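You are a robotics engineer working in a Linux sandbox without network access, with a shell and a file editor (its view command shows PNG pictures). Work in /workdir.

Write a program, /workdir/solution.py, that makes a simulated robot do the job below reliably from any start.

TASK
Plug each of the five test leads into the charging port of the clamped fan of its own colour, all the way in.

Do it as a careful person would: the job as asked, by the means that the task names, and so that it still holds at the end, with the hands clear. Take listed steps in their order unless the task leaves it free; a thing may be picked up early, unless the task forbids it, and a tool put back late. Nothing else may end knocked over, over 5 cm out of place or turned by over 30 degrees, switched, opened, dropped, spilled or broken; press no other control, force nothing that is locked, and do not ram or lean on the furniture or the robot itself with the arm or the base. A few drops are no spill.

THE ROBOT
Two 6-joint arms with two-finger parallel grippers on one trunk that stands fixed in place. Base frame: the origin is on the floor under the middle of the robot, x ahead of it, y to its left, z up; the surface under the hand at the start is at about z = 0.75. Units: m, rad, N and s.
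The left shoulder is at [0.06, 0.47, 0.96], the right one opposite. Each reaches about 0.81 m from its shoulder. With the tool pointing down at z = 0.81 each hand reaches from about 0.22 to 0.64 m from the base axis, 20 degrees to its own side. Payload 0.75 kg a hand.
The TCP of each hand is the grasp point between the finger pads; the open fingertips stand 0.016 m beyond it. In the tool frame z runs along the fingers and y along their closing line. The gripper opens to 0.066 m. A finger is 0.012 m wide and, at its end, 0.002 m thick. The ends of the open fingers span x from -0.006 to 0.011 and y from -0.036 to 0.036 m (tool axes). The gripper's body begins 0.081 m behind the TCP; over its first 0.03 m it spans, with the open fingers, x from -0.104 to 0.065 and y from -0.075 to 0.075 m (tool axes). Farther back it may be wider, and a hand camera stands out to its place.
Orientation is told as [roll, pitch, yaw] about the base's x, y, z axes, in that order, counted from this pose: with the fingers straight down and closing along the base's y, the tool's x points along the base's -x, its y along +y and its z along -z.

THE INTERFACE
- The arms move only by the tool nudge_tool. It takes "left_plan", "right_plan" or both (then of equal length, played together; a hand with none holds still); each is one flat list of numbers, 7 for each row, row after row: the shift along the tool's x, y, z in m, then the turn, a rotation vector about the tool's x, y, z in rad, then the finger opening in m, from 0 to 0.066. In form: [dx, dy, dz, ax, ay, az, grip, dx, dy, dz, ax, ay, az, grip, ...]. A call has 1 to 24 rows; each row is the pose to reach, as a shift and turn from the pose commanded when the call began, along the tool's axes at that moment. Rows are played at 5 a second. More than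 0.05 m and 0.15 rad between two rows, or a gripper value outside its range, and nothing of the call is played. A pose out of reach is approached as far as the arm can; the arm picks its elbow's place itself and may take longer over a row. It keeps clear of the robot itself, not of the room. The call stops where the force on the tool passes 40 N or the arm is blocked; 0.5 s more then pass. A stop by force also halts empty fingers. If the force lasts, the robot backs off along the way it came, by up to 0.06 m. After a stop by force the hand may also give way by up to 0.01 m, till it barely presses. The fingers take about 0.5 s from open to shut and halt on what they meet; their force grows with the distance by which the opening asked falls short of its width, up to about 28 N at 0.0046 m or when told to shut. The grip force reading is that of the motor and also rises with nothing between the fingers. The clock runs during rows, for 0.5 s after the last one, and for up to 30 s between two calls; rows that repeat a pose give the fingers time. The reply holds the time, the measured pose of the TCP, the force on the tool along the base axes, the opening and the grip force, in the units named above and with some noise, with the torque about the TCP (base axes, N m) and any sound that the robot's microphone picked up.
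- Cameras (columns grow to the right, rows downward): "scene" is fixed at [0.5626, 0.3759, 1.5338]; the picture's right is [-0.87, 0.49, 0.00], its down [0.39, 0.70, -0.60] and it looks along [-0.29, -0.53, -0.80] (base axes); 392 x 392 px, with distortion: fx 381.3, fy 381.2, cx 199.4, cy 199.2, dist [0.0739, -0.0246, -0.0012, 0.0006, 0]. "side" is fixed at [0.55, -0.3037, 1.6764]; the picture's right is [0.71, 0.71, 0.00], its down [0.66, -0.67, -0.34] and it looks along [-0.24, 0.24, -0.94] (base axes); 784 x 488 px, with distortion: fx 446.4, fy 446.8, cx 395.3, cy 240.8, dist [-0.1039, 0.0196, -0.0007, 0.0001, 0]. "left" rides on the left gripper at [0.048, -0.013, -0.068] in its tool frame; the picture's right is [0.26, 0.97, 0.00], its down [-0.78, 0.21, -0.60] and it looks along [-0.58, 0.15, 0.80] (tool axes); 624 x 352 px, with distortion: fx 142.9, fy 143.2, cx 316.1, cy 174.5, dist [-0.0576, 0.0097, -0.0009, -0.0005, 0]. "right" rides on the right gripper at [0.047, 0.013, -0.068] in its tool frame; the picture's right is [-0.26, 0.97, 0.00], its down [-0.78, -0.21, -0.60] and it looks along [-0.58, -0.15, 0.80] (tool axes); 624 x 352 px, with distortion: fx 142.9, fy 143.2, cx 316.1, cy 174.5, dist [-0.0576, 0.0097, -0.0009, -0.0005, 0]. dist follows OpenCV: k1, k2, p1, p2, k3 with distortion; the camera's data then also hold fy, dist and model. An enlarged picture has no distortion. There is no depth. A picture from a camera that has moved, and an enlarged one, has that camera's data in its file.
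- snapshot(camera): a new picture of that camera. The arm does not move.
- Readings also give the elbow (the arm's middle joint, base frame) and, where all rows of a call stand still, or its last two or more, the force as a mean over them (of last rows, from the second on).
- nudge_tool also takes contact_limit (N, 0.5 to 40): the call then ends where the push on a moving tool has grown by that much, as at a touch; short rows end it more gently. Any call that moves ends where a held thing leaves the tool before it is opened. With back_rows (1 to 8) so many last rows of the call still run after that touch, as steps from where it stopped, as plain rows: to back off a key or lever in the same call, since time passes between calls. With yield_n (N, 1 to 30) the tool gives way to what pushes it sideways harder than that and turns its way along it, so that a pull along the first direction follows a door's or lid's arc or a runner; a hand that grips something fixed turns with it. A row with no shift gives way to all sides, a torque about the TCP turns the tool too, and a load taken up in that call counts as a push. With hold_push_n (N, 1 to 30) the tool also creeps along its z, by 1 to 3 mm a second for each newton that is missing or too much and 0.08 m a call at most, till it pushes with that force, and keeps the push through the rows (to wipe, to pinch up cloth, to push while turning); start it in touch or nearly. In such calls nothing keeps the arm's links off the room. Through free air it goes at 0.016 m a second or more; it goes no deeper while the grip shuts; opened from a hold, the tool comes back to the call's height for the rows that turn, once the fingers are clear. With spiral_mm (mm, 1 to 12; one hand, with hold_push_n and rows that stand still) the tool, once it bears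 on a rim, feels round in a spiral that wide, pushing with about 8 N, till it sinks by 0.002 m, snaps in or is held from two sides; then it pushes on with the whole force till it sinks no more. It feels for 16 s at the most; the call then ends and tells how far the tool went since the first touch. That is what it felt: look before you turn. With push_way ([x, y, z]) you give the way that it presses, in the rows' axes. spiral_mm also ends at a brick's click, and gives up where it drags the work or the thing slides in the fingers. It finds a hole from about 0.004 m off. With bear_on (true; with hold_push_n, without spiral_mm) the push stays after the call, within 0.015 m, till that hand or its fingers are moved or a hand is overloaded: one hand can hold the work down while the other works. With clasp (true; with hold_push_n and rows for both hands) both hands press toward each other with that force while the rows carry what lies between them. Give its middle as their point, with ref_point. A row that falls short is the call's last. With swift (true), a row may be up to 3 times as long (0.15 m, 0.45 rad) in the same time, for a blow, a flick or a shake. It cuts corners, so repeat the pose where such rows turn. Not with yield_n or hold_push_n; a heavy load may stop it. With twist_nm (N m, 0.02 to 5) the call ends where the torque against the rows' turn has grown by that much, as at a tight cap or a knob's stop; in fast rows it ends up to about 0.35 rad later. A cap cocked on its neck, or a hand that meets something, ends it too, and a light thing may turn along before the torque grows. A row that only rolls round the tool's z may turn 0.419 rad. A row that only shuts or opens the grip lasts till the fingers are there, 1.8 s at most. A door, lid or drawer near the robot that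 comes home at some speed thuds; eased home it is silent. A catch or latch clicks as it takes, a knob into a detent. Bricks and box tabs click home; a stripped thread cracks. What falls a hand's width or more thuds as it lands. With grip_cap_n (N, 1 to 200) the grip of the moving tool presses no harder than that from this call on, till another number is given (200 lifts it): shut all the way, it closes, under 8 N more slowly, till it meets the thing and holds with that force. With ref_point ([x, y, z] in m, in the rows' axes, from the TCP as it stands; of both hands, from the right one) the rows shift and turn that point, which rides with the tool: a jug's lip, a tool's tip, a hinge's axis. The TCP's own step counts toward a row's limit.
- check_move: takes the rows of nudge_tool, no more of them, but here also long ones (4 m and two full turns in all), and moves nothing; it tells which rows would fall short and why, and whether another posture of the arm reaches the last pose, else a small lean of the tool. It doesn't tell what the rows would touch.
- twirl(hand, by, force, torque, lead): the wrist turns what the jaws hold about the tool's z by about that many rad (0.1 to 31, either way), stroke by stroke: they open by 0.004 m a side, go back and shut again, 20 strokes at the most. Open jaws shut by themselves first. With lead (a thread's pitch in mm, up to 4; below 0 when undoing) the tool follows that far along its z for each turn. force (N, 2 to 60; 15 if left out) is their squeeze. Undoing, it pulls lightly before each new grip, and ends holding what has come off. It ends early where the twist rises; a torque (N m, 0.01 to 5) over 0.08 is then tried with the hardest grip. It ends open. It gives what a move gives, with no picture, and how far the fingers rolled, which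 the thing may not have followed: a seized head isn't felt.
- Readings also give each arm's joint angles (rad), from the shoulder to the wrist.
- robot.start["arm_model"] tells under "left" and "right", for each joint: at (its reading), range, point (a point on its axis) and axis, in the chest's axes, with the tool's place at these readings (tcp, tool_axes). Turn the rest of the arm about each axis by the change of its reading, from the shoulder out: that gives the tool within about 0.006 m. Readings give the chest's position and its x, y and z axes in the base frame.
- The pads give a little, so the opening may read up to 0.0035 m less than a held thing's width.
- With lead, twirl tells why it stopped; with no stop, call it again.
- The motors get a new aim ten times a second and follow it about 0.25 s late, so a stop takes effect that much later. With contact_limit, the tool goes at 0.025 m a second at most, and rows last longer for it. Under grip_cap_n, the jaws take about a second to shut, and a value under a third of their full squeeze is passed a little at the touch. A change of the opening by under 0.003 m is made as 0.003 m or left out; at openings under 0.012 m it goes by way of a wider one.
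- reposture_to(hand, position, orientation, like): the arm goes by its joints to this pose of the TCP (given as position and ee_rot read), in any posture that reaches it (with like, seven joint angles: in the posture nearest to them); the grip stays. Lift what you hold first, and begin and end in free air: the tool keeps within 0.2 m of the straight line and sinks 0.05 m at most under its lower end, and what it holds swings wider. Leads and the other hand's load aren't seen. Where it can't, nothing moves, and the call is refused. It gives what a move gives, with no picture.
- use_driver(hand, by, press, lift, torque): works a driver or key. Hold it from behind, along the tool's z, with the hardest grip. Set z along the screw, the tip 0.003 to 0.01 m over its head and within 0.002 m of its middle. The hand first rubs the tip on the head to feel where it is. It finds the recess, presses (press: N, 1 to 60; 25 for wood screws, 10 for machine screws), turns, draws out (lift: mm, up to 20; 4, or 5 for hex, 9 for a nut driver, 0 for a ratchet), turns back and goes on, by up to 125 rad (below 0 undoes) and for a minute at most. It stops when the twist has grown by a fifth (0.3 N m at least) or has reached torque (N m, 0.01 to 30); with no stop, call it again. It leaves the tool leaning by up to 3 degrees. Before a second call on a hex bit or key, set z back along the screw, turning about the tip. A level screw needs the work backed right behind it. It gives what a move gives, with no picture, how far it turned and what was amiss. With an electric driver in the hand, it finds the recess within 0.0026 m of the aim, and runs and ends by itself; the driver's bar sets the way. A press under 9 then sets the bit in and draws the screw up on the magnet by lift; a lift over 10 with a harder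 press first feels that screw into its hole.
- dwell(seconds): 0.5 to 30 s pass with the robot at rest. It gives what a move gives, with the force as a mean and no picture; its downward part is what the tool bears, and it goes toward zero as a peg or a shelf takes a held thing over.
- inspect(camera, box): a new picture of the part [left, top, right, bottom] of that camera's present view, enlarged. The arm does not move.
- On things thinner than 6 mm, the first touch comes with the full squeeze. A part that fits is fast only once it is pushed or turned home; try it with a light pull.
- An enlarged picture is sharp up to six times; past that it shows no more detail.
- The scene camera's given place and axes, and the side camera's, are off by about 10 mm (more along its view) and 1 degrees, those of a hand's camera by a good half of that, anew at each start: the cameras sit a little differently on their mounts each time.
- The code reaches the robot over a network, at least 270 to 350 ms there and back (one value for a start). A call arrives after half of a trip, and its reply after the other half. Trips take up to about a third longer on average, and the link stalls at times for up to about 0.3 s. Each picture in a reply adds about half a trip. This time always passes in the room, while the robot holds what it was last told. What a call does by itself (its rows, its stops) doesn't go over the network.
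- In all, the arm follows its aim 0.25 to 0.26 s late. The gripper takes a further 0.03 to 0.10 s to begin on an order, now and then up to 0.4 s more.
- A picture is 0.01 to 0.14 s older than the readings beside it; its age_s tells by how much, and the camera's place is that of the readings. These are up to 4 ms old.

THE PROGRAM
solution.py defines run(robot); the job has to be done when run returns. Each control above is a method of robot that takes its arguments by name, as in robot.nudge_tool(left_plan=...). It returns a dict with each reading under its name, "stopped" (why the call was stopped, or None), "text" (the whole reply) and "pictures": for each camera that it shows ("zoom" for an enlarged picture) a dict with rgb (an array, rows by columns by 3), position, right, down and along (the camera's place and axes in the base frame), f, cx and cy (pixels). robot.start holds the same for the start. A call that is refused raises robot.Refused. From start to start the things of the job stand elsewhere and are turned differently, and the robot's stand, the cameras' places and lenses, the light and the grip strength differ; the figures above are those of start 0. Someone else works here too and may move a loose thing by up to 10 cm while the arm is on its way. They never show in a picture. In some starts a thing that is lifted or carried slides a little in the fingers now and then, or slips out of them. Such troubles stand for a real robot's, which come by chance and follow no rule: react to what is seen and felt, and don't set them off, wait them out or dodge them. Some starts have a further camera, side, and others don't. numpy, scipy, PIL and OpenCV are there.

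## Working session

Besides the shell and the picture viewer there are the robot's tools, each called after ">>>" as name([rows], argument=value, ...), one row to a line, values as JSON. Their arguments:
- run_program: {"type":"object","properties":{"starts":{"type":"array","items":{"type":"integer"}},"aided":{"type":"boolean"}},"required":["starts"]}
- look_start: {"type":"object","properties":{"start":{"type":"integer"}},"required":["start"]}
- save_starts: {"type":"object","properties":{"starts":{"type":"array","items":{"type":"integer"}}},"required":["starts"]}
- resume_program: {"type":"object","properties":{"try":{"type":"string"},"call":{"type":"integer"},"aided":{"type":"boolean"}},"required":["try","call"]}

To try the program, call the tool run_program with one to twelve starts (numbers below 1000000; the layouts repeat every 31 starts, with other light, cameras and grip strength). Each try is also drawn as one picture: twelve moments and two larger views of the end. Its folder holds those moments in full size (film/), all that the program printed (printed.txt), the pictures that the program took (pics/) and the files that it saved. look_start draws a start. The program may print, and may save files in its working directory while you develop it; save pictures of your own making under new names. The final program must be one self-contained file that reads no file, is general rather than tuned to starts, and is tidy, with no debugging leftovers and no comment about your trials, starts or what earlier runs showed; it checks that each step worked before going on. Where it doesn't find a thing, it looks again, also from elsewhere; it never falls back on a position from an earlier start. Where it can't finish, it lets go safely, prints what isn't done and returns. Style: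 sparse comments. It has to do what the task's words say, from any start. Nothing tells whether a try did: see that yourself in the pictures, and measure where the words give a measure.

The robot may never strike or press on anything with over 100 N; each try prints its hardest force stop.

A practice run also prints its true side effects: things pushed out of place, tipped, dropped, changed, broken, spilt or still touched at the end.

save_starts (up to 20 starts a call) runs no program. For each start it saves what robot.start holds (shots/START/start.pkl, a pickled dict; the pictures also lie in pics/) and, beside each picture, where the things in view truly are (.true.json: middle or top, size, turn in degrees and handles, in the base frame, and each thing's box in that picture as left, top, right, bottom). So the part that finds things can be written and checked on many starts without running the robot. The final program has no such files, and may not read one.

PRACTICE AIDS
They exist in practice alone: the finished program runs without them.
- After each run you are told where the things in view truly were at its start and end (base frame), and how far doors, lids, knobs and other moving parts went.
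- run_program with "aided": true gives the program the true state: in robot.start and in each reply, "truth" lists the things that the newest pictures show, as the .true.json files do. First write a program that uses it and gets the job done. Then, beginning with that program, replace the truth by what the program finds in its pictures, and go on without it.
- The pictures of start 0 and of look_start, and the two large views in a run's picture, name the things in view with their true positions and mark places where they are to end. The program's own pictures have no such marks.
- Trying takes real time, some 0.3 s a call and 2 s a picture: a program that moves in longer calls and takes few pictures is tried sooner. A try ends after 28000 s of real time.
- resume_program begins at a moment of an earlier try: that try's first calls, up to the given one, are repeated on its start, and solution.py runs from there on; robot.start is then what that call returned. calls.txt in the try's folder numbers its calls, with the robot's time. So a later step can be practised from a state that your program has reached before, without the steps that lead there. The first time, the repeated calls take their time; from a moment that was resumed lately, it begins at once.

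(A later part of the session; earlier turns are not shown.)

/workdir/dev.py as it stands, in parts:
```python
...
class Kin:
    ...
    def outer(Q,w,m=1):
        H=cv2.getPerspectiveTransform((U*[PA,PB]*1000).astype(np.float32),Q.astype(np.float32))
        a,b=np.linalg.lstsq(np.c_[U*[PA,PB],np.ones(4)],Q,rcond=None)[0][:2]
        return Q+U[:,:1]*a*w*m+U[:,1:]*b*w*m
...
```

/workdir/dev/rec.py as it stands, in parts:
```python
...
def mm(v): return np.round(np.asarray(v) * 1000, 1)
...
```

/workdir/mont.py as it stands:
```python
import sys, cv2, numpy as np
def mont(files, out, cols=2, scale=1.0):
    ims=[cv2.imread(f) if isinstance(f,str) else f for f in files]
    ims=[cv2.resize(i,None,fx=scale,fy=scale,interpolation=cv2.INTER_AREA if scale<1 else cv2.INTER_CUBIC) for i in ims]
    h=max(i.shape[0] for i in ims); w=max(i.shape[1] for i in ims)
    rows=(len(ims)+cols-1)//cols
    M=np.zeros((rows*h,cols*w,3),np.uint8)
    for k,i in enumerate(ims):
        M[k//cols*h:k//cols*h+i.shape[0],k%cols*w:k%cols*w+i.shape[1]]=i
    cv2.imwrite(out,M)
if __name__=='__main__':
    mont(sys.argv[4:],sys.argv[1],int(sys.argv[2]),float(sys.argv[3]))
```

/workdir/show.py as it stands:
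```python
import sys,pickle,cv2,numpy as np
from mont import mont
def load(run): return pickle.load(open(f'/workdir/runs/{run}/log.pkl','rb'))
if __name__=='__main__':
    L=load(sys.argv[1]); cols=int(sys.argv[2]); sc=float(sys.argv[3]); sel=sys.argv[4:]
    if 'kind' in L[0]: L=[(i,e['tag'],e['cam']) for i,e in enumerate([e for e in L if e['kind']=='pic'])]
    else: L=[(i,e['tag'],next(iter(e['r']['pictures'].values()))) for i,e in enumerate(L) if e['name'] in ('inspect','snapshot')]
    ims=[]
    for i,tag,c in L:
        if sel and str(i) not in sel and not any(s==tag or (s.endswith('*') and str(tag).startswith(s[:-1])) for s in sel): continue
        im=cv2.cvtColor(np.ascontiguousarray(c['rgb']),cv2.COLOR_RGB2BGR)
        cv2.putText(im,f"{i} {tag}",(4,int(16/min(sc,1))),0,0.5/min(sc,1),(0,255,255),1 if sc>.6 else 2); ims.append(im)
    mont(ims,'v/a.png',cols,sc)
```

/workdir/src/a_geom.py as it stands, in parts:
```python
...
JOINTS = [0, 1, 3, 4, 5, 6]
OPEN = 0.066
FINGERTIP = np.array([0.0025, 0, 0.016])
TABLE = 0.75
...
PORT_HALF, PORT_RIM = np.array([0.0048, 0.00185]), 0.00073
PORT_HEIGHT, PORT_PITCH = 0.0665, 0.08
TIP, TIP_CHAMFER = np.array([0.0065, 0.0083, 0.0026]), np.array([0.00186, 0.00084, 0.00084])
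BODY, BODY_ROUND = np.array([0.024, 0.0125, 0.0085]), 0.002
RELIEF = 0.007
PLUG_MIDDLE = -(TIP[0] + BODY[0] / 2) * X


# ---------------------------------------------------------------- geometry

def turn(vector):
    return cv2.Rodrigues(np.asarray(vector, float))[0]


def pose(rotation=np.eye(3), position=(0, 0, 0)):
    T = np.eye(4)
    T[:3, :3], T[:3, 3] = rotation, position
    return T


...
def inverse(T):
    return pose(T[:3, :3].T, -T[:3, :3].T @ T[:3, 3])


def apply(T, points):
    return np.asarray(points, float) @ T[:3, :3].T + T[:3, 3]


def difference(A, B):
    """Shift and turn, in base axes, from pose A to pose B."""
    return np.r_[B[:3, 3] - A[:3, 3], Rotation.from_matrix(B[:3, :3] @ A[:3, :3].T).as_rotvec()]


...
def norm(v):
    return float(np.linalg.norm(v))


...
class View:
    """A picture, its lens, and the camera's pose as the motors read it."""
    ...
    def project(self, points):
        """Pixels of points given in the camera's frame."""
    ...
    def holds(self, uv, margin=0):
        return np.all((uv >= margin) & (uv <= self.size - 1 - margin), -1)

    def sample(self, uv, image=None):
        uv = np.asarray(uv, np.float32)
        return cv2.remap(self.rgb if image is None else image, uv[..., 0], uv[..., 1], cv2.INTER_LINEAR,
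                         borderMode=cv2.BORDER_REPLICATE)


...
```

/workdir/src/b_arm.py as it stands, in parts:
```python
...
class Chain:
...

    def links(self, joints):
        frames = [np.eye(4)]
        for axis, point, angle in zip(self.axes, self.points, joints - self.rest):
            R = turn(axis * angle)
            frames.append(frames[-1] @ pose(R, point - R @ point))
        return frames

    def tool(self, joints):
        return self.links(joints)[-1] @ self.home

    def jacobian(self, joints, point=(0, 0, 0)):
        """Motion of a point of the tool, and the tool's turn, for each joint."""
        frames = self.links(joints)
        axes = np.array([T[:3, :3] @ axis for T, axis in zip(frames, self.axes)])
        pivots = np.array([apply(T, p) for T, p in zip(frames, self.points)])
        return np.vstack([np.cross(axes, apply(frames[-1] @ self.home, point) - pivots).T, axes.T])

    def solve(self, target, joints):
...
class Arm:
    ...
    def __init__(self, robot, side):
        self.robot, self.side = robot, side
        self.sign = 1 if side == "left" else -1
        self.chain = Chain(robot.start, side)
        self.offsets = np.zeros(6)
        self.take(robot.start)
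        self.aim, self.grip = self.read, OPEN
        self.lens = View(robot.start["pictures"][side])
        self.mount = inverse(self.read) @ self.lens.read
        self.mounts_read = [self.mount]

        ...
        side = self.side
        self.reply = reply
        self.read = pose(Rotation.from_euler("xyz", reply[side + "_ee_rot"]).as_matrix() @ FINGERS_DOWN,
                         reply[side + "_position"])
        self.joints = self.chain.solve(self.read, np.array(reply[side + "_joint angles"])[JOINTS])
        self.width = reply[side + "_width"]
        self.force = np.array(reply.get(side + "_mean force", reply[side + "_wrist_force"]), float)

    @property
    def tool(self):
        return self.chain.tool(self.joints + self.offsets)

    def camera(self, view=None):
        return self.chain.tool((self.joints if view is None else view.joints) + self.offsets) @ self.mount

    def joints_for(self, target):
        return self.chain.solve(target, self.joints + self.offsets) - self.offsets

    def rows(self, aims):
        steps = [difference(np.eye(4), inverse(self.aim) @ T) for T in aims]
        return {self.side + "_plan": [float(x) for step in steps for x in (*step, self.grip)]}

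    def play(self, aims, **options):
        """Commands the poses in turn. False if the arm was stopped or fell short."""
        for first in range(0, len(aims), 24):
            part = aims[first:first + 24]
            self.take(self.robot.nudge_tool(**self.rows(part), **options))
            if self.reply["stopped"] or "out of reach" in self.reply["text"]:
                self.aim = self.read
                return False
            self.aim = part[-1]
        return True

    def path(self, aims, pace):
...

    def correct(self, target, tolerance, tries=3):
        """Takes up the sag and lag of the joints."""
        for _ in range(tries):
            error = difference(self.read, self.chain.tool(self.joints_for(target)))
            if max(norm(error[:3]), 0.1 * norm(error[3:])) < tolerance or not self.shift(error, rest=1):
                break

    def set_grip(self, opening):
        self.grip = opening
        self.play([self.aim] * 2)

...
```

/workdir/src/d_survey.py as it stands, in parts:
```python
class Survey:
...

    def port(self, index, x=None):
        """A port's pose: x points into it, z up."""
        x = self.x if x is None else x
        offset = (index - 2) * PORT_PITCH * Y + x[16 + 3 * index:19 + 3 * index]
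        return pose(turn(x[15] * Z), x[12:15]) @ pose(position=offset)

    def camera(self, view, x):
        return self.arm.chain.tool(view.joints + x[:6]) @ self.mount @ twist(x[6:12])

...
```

View /workdir/v/a.png

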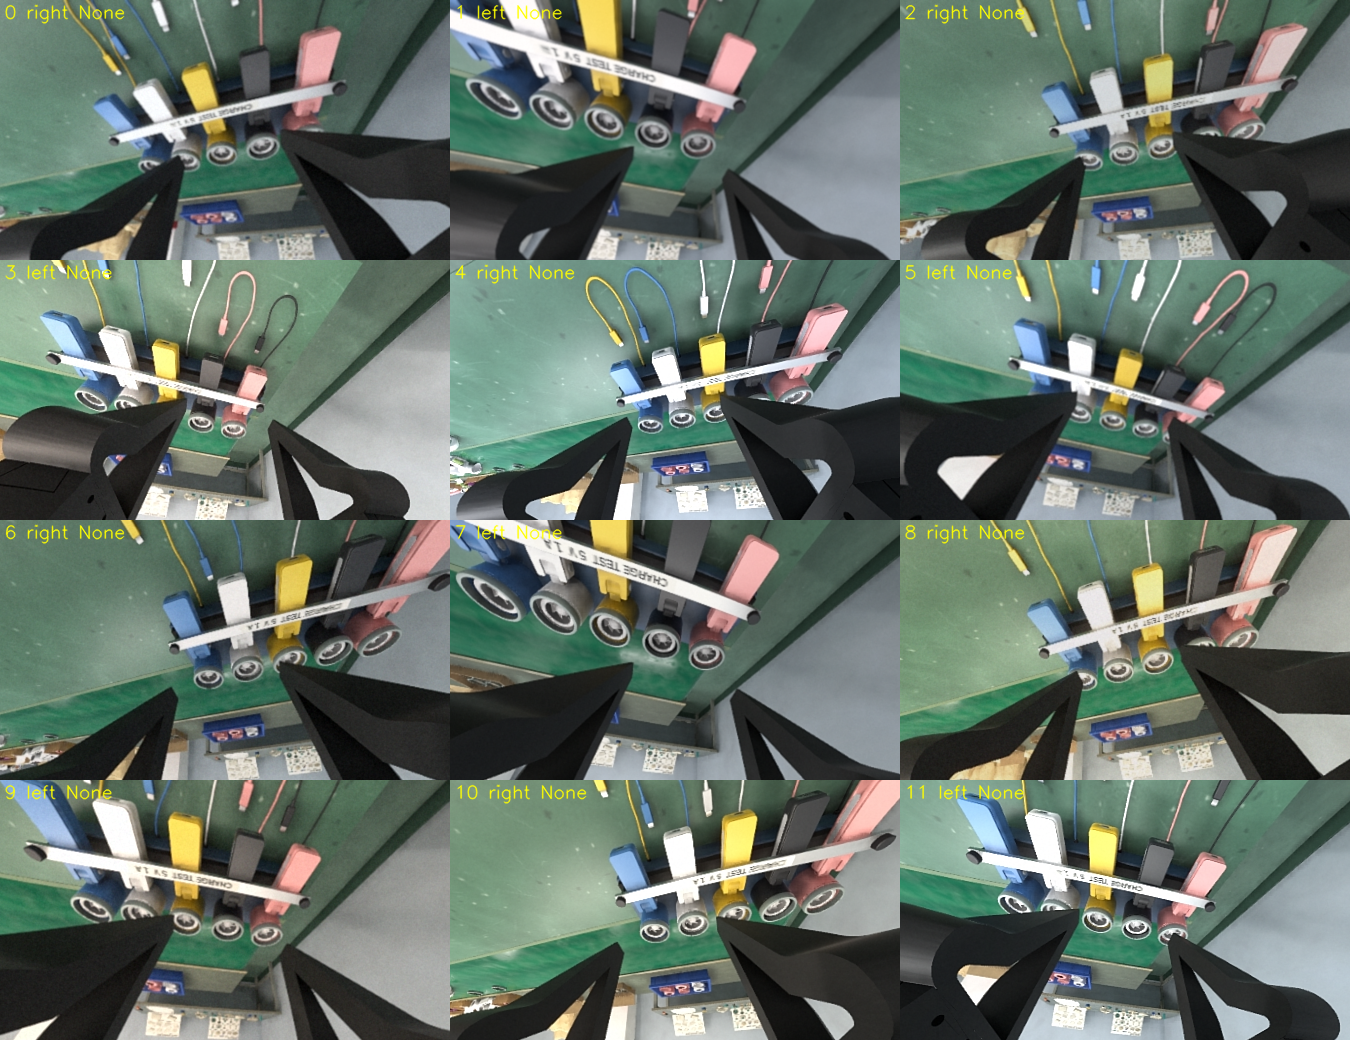

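```bash
cd /workdir; cat > src/f_find.py <<'E'


# ---------------------------------------------------------------- colours and overviews

def tones(rgb):
    """Redness, blueness and brightness, all logarithmic."""
    red, green, blue = np.moveaxis(np.log(rgb + 10), -1, 0)
    return np.stack([red - green, blue - green, green], -1)


def likeness(rgb, colour):
    mean, spread = np.array(COLOURS[colour])
    return np.exp(-0.5 * (((tones(rgb) - mean) / spread) ** 2).sum(-1)).astype(np.float32)


def top_view(view, camera, xs, ys, height):
    """The picture laid onto a level plane (rows along x), and the pixel that each point came from."""
    points = np.stack(np.broadcast_arrays(xs[:, None], ys, height), -1)
    seen = apply(inverse(camera), points)
    uv = view.project(seen)
    uv[seen[..., 2] < 0.3 * np.linalg.norm(seen, axis=-1)] = -9
    return view.sample(uv), uv


def find_fans(view, camera):
    """The fans' colours from right to left and the rough places of their ports, or None."""
    step = 0.003
    xs, ys = np.arange(0.22, 0.72, step), np.arange(-0.42, 0.42, step)
    rgb, uv = top_view(view, camera, xs, ys, TABLE + HANDLE_TOP)
    maps = []
    for colour in COLOURS:
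        like = np.sqrt(likeness(rgb, colour)) * view.holds(uv)
        handle = cv2.blur(like, (8, 13), anchor=(4, 0))
        ahead = cv2.blur(like, (8, 6), anchor=(4, 5))
        flanks = (np.roll(handle, 13, 1) + np.roll(handle, -13, 1)) / 2
        maps.append(np.maximum(handle - 0.5 * np.roll(ahead, 4, 0) - 0.5 * flanks, 0))
    maps = np.array(maps)
    near = np.array([cv2.dilate(m, np.ones((3, 3), np.uint8)) for m in maps])
    best = (0.0,)
    for scale, yaw in itertools.product(np.arange(0.8, 1.25, 0.06), np.arange(-0.36, 0.37, 0.06)):
        places = np.round(np.outer(np.arange(-2, 3), [-np.sin(yaw), np.cos(yaw)]) * scale * PORT_PITCH / step).astype(int)
        stack = np.array([np.roll(near, -place, (1, 2)) for place in places])
        total = stack.max(0).sum(0) + stack.max(1).sum(0)
        middle = np.unravel_index(total.argmax(), total.shape)
        table = stack[:, :, middle[0], middle[1]]
        order = linear_sum_assignment(-table)[1]
        if table[range(5), order].sum() > best[0]:
            best = (table[range(5), order].sum(), table[range(5), order].min(), order, places + middle)
    if best[0] == 0 or best[1] < 0.15:
        return None
    ports = []
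    for index, (row, column) in zip(*best[2:]):
        rows, columns = np.indices(maps[index].shape)
        weights = maps[index] ** 6 * (np.hypot(rows - row, columns - column) < 6)
        ports.append([np.average(xs[rows], weights=weights), np.average(ys[columns], weights=weights),
                      TABLE + PORT_HEIGHT])
    return [list(COLOURS)[index] for index in best[2]], np.array(ports), best[1]
E
python3 - <<'E'
s=open('/workdir/src/a_geom.py').read()
s=s.replace('''PORT_HEIGHT, PORT_PITCH = 0.0665, 0.08
''','''PORT_HEIGHT, PORT_PITCH, HANDLE_TOP = 0.0665, 0.08, 0.082
''')
s=s.replace('''PLUG_MIDDLE = -(TIP[0] + BODY[0] / 2) * X
''','''PLUG_MIDDLE = -(TIP[0] + BODY[0] / 2) * X

# Mean and spread of each colour's tones.
COLOURS = {"pink": [(0.35, 0.02, 5.1), (0.13, 0.10, 0.45)],
           "yellow": [(0.13, -1.1, 5.2), (0.13, 0.40, 0.45)],
           "blue": [(-0.40, 0.35, 4.9), (0.16, 0.12, 0.35)],
           "white": [(0.0, 0.0, 5.45), (0.08, 0.08, 0.25)],
           "black": [(0.0, 0.05, 4.3), (0.09, 0.09, 0.40)]}
''')
open('/workdir/src/a_geom.py','w').write(s)
E
cat > dev/t_fans.py <<'E'
exec(open('/workdir/dev/common.py').read())
C={c:[] for c in COLOURS}; ims=[]
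for s in range(12):
    L=load(f'013_start{s}'); d=pickle.load(open(f'shots/{s}/start.pkl','rb'))
    import json; T=json.load(open(glob.glob(f'shots/{s}/pics/*scene.true.json')[0])); T=T['things'] if isinstance(T,dict) else T
    G=np.array(sorted([t['corners'][0] for t in T if 'lead' in t['name']],key=lambda p:p[1]))
    for e in L:
        if e['kind']=='pic' and e['tag']=='over':
            v=View(e['cam']); t=time.time(); f=find_fans(v,v.read); t=time.time()-t
            if f is None: print(s,e['side'],None); continue
            print(s,e['side'][0],''.join(c[:2] for c in f[0]),'%.2f'%f[2],mm((f[1]-(G+[-.05,-.02,.0585]))[:,:2].T).round().tolist() if len(G)==5 else '','%.1f'%t)
            for c,p in zip(f[0],f[1]):
                uv=v.project(apply(inverse(v.read),p+[.025,0,.015])); C[c].append(tones(v.sample(uv[None,None])[0,0]))
for c in C: a=np.array(C[c]); print(c,np.median(a,0).round(2),a.std(0).round(2),a.min(0).round(2),a.max(0).round(2))
E
python3 dev/t_fans.py
```

```text
0 r blwhyeblpi 0.57 [[-10.0, -4.0, -5.0, -3.0, -3.0], [40.0, 25.0, 21.0, 18.0, 17.0]] 0.3
0 l blwhyeblpi 0.38 [[13.0, 3.0, 4.0, 13.0, 17.0], [22.0, 4.0, 9.0, -2.0, -5.0]] 0.3
1 r blwhyeblpi 0.64 [[6.0, 9.0, 10.0, 16.0, 29.0], [16.0, 11.0, 8.0, 7.0, 7.0]] 0.3
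1 l blwhyeblpi 0.19 [[61.0, 37.0, 20.0, 8.0, 6.0], [-2.0, -6.0, -3.0, -4.0, -6.0]] 0.3
2 r blwhyeblpi 0.47 [[-10.0, -2.0, -4.0, 3.0, 3.0], [22.0, 10.0, 4.0, 3.0, -10.0]] 0.3
2 l blwhyeblpi 0.52 [[0.0, 7.0, 5.0, 9.0, 11.0], [22.0, 11.0, 8.0, 3.0, 1.0]] 0.3
3 r blwhyeblpi 0.46 [[72.0, 68.0, 75.0, 74.0, 77.0], [22.0, 2.0, -2.0, -13.0, -20.0]] 0.3
3 l blwhyeblpi 0.35 [[-6.0, -2.0, -8.0, -4.0, -6.0], [39.0, 16.0, 15.0, 1.0, -7.0]] 0.3
4 r blwhyeblpi 0.45 [[-29.0, -22.0, -24.0, -21.0, -22.0], [34.0, 14.0, 8.0, 6.0, -1.0]] 0.3
4 l blwhyeblpi 0.40 [[-12.0, 2.0, 4.0, 8.0, 12.0], [22.0, 7.0, 5.0, -0.0, -0.0]] 0.3
5 r blwhyeblpi 0.68 [[-7.0, -5.0, -10.0, -11.0, -12.0], [-7.0, -11.0, -14.0, -19.0, -26.0]] 0.3
5 l blwhyeblpi 0.54 [[-21.0, -14.0, -14.0, -13.0, -9.0], [30.0, 15.0, 9.0, 3.0, -1.0]] 0.3
6 r blwhyeblpi 0.70 [[-5.0, -2.0, -2.0, 1.0, 9.0], [3.0, 0.0, 1.0, 2.0, 4.0]] 0.3
6 l blwhyeblpi 0.49 [[-14.0, -8.0, -9.0, -8.0, -7.0], [7.0, -3.0, -4.0, -7.0, -11.0]] 0.3
7 r blwhyeblpi 0.56 [[-10.0, -5.0, 2.0, 14.0, 27.0], [30.0, 22.0, 17.0, 11.0, 9.0]] 0.3
7 l blwhyeblpi 0.43 [[52.0, 36.0, 8.0, -6.0, -11.0], [7.0, 5.0, 10.0, 11.0, 11.0]] 0.3
8 r blwhyeblpi 0.39 [[-13.0, -8.0, -14.0, -8.0, -10.0], [9.0, -6.0, -12.0, -15.0, -34.0]] 0.3
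8 l blwhyeblpi 0.30 [[5.0, 10.0, 4.0, 8.0, 11.0], [40.0, 16.0, 13.0, 3.0, -5.0]] 0.3
9 r blwhyeblpi 0.52 [[-22.0, -18.0, -19.0, -17.0, -2.0], [12.0, 7.0, 9.0, 14.0, 18.0]] 0.3
9 l blwhyeblpi 0.44 [[-4.0, -5.0, -12.0, -18.0, -20.0], [-9.0, -18.0, -13.0, -14.0, -18.0]] 0.3
10 r blwhyeblpi 0.49 [[-17.0, -11.0, -13.0, -5.0, 3.0], [12.0, 4.0, 3.0, 7.0, 2.0]] 0.3
10 l blwhyeblpi 0.33 [[-0.0, 6.0, 4.0, 5.0, 5.0], [28.0, 11.0, 6.0, 2.0, -4.0]] 0.3
11 r blwhyeblpi 0.54 [[-14.0, -6.0, -5.0, 1.0, 3.0], [8.0, -0.0, -1.0, -1.0, -4.0]] 0.3
11 l blwhyeblpi 0.50 [[-4.0, -4.0, -10.0, -13.0, -17.0], [37.0, 16.0, 10.0, 2.0, -8.0]] 0.3
pink [ 0.28 -0.01  5.24] [0.07 0.03 0.12] [ 0.15 -0.08  4.95] [0.41 0.04 5.42]
yellow [ 0.08 -0.68  5.44] [0.07 0.16 0.12] [-0.   -1.25  5.08] [ 0.23 -0.37  5.58]
blue [-0.23  0.25  5.16] [0.09 0.06 0.29] [-0.42  0.16  4.44] [-0.11  0.4   5.33]
white [0.   0.   5.52] [0.02 0.01 0.08] [-0.06 -0.02  5.26] [0.05 0.03 5.58]
black [-0.01  0.02  4.57] [0.04 0.04 0.21] [-0.09 -0.07  3.92] [0.06 0.09 4.89]
```

```bash
cd /workdir; python3 - <<'E'
s=open('/workdir/src/a_geom.py').read()
a=s.index("# Mean and spread"); b=s.index("\n\n\n# ---------------------------------------------------------------- geometry")
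s=s[:a]+'''GROMMET, CORD = np.array([0.05, 0.02, -0.0585]), 0.225

# Lowest and highest redness, blueness and brightness of each colour.
COLOURS = {"pink": [(0.11, -0.17, -0.7), (1.5, 0.17, 3)],
           "yellow": [(-0.07, -4, -0.6), (0.7, -0.28, 3)],
           "blue": [(-1.5, 0.11, -0.45), (-0.07, 1.5, 3)],
           "white": [(-0.1, -0.1, 0.2), (0.1, 0.1, 3)],
           "black": [(-0.11, -0.06, -1.8), (0.1, 0.16, 0.0)]}'''+s[b:]
s=s.replace("OPEN = 0.066\n","STIFFNESS = np.array([75, 230, 170, 50, 120, 10.0])\nOPEN = 0.066\n")
open('/workdir/src/a_geom.py','w').write(s)
s=open('/workdir/src/f_find.py').read()
a=s.index("def tones"); b=s.index("def top_view")
s=s[:a]+'''def tones(rgb, level):
    """Logarithmic redness, blueness and brightness against the given level."""
    red, green, blue = np.moveaxis(np.log(rgb + 10), -1, 0)
    return np.stack([red - green, blue - green, green - np.log(level + 10)], -1)


def likeness(tone, colour):
    low, high = COLOURS[colour]
    inside = np.minimum(tone - low, high - tone) / [0.08, 0.08, 0.25]
    return np.clip(inside + 0.5, 0, 1).prod(-1).astype(np.float32)


'''+s[b:]
s=s.replace('''    maps = []
    for colour in COLOURS:
        like = np.sqrt(likeness(rgb, colour)) * view.holds(uv)''','''    tone = tones(rgb, np.median(view.rgb[:view.size[1] // 3, :, 1]))
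    maps = []
    for colour in COLOURS:
        like = likeness(tone, colour) * view.holds(uv)''')
s=s.replace('''        ahead = cv2.blur(like, (8, 6), anchor=(4, 5))
''','''        ahead = np.maximum(cv2.blur(like, (8, 6), anchor=(4, 5)), 1.5 * cv2.blur(like, (8, 24), anchor=(4, 23)))
''')
s+='''

class TableMap:
    """The table in front of the fans, from above, in the fixture's frame."""

    STEP = 0.0015

    def __init__(self, view, camera, mount):
        self.xs, self.ys = np.arange(-0.21, 0.1, self.STEP), np.arange(-0.36, 0.36, self.STEP)
        height = 0.005 - PORT_HEIGHT
        rgb, uv = top_view(view, camera, self.xs, self.ys, height)
        points = np.stack(np.broadcast_arrays(self.xs[:, None], self.ys, height), -1)
        rays = points - camera[:3, 3]
        at_face = camera[:3, 3] - rays * camera[0, 3] / np.maximum(rays[..., :1], 1e-3)
        behind_fans = (points[..., 0] > 0) & (at_face[..., 2] > -0.019) & (np.abs(at_face[..., 1]) < 0.24)
        in_box = (points[..., 0] > GROMMET[0] - 0.003) & (np.abs(points[..., 1]) < 0.23)
        in_tool = rays @ camera[:3, :3] @ mount[:3, :3].T
        edge = FINGERTIP + 0.008 * X - mount[:3, 3]
        behind_hand = in_tool[..., 0] * edge[2] < in_tool[..., 2] * edge[0]
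        self.seen = view.holds(uv) & ~(behind_fans | in_box | behind_hand)
        work = self.seen & (points[..., 0] > -0.12) & (np.abs(points[..., 1]) < 0.25)
        tone = tones(rgb, np.median(rgb[work, 1]) if work.any() else 128)
        self.like = {colour: likeness(tone, colour) * self.seen for colour in COLOURS}

    def plugs(self, colour, count=3):
        """Likely places of a plug, best first, as (score, pose); its direction may be reversed."""
        xs, ys = np.mgrid[-14:15, -14:15] * self.STEP
        yaws, scores = np.arange(-8, 8) * np.pi / 16, []
        for yaw in yaws:
            along, across = xs * np.cos(yaw) + ys * np.sin(yaw), ys * np.cos(yaw) - xs * np.sin(yaw)
            strips = [(np.abs(along) < 0.011) & (np.abs(across - offset) < half)
                      for offset, half in ((0, 0.0052), (-0.0125, 0.003), (0.0125, 0.003))]
            body, *flanks = (cv2.filter2D(self.like[colour], -1, strip / strip.sum()) for strip in strips)
            scores.append(body - 0.5 * np.max(flanks, 0) - 0.5 * np.mean(flanks, 0))
        score, best = np.max(scores, 0), np.argmax(scores, 0)
        found = []
        for _ in range(count):
            row, column = np.unravel_index(score.argmax(), score.shape)
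            if score[row, column] < 0.3:
                break
            middle = pose(turn(yaws[best[row, column]] * Z), (self.xs[row], self.ys[column], BODY[2] / 2 - PORT_HEIGHT))
            found.append((score[row, column], middle @ pose(position=-PLUG_MIDDLE)))
            cv2.circle(score, (int(column), int(row)), 14, 0, -1)
        return found

    def cords(self):
        """How much of each colour (rows) leaves each grommet (columns)."""
        rows = (self.xs > GROMMET[0] - 0.04) & (self.xs < GROMMET[0] - 0.008)
        return np.array([[self.like[colour][rows][:, np.abs(self.ys - grommet(index)[1]) < 0.008].max(1).mean()
                          for index in range(5)] for colour in COLOURS])


def grommet(index):
    return GROMMET + (index - 2) * PORT_PITCH * Y
'''
open('/workdir/src/f_find.py','w').write(s)

s=open('/workdir/src/b_arm.py').read()
s=s.replace('''    def links(self, joints):''','''    def stretch(self, tool):
        """The wrist's distance from the shoulder at this pose, as a share of the arm's full length."""
        shoulder, elbow, wrist = self.points[[1, 2, 4]]
        return norm(apply(tool @ inverse(self.home), wrist) - shoulder) / (norm(elbow - shoulder) + norm(wrist - elbow))

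    def links(self, joints):''')
a=s.index("    def correct(self"); b=s.index("    def set_grip")
s=s[:a]+'''    def steer(self, target, point, way, advance, push=0.0):
        """One short step along `way` that keeps a point of the tool on its line to the target.

        `push` adds that many newtons along the way, without bending the soft joints off the line."""
        error = difference(self.tool @ pose(position=point), target @ pose(position=point))
        across = error[:3] - way * (error[:3] @ way)
        J = self.chain.jacobian(self.joints + self.offsets, point)
        wanted = np.r_[0.7 * across + advance * way, 0.3 * error[3:]]
        step = np.linalg.solve(J.T @ J + 1e-5 * np.eye(6), J.T @ wanted) + J[:3].T @ way * push / STIFFNESS
        poses = self.path([self.chain.tool(self.chain.solve(self.aim, self.joints) + step)], 0.003)
        return self.play(poses + poses[-1:])

    def relax(self):
        self.play(self.path([self.read], 0.008))

'''+s[b:]
s=s.replace('''        self.aim, self.grip = self.read, OPEN
''','''        self.aim, self.grip = self.read, OPEN
        self.sounds = ""
''')
s=s.replace('''            if self.reply["stopped"] or''','''            self.sounds += "".join(line for line in self.reply["text"].splitlines() if line.startswith("heard"))
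            if self.reply["stopped"] or''')
open('/workdir/src/b_arm.py','w').write(s)

s=open('/workdir/src/d_survey.py').read()
s=s.replace('''    def port(self, index, x=None):''','''    @property
    def frame(self):
        """The fixture's frame: at the middle port, x into it, z up."""
        return pose(turn(self.x[15] * Z), self.x[12:15])

    def port(self, index, x=None):''')
open('/workdir/src/d_survey.py','w').write(s)
E
python3 - <<'E'
s=open('/workdir/dev/t_fans.py').read()
s=s.replace("tones(v.sample(uv[None,None])[0,0])","tones(v.sample(uv[None,None])[0,0],np.median(v.rgb[:117,:,1]))").replace("mm((f[1]-(G+[-.05,-.02,.0585]))[:,:2].T).round().tolist()","mm((f[1]-(G+[-.05,-.02,.0585]))[:,0]).round()")
open('/workdir/dev/t_fans.py','w').write(s)
E
python3 dev/t_fans.py
```

```text
0 r blwhyeblpi 0.98 [-5. -4. -5. -3. -3.] 0.2
0 l blwhyeblpi 0.78 [16.  5.  8. 14. 18.] 0.2
1 r blwhyeblpi 0.67 [ 8. 10. 11. 16. 29.] 0.2
1 l blwhyeblpi 0.42 [66. 38. 21. 10.  8.] 0.2
2 r blwhyeblpi 0.75 [-3.  1. -1.  3.  1.] 0.2
2 l blwhyeblpi 0.97 [7. 9. 7. 8. 9.] 0.2
3 r blwhyeblpi 0.39 [-27. -17. -20. -16. -23.] 0.2
3 l blwhyeblpi 0.54 [-8.  0. -5.  1. -4.] 0.2
4 r blwhyeblpi 0.81 [-20. -17. -23. -20. -21.] 0.2
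4 l blwhyeblpi 0.94 [-7. -0. -2.  4.  8.] 0.2
5 r blwhyeblpi 0.93 [ -3.  -2.  -9. -12. -13.] 0.2
5 l blwhyeblpi 0.92 [-16. -10. -16. -14. -12.] 0.2
6 r blwhyeblpi 0.94 [-1.  1. -3. -0.  8.] 0.2
6 l blwhyeblpi 0.97 [ -9.  -9. -11.  -9.  -8.] 0.2
7 r blwhyeblpi 0.64 [-10.  -6.   1.  12.  25.] 0.2
7 l blwhyeblpi 0.73 [ 50.  35.   8.  -8. -11.] 0.2
8 r blwhyeblpi 0.38 [-10.  -6. -10.  -6. -10.] 0.3
8 l blwhyeblpi 0.29 [ 5. 11.  8. 13. 13.] 0.3
9 r blwhyeblpi 0.78 [-16. -17. -20. -21.  -7.] 0.3
9 l blwhyeblpi 0.64 [  4.  -4. -12. -16. -21.] 0.2
10 r blwhyeblpi 0.94 [-12.  -8.  -9.  -4.   6.] 0.2
10 l blwhyeblpi 0.79 [4. 6. 2. 6. 2.] 0.2
11 r blwhyeblpi 0.96 [-8. -5. -5. -1.  1.] 0.2
11 l blwhyeblpi 0.67 [ -5.  -3.  -9. -11. -16.] 0.2
pink [ 0.28 -0.    0.32] [0.06 0.03 0.11] [ 0.16 -0.09  0.03] [0.35 0.05 0.53]
yellow [ 0.06 -0.66  0.49] [0.06 0.13 0.08] [-0.   -0.78  0.35] [ 0.17 -0.35  0.73]
blue [-0.22  0.21  0.32] [0.07 0.07 0.15] [-0.36  0.08 -0.26] [-0.1   0.32  0.49]
white [0.  0.  0.6] [0.02 0.01 0.11] [-0.06 -0.02  0.36] [0.04 0.02 0.78]
black [-0.    0.02 -0.34] [0.04 0.04 0.16] [-0.09 -0.07 -0.64] [ 0.06  0.09 -0.07]
```

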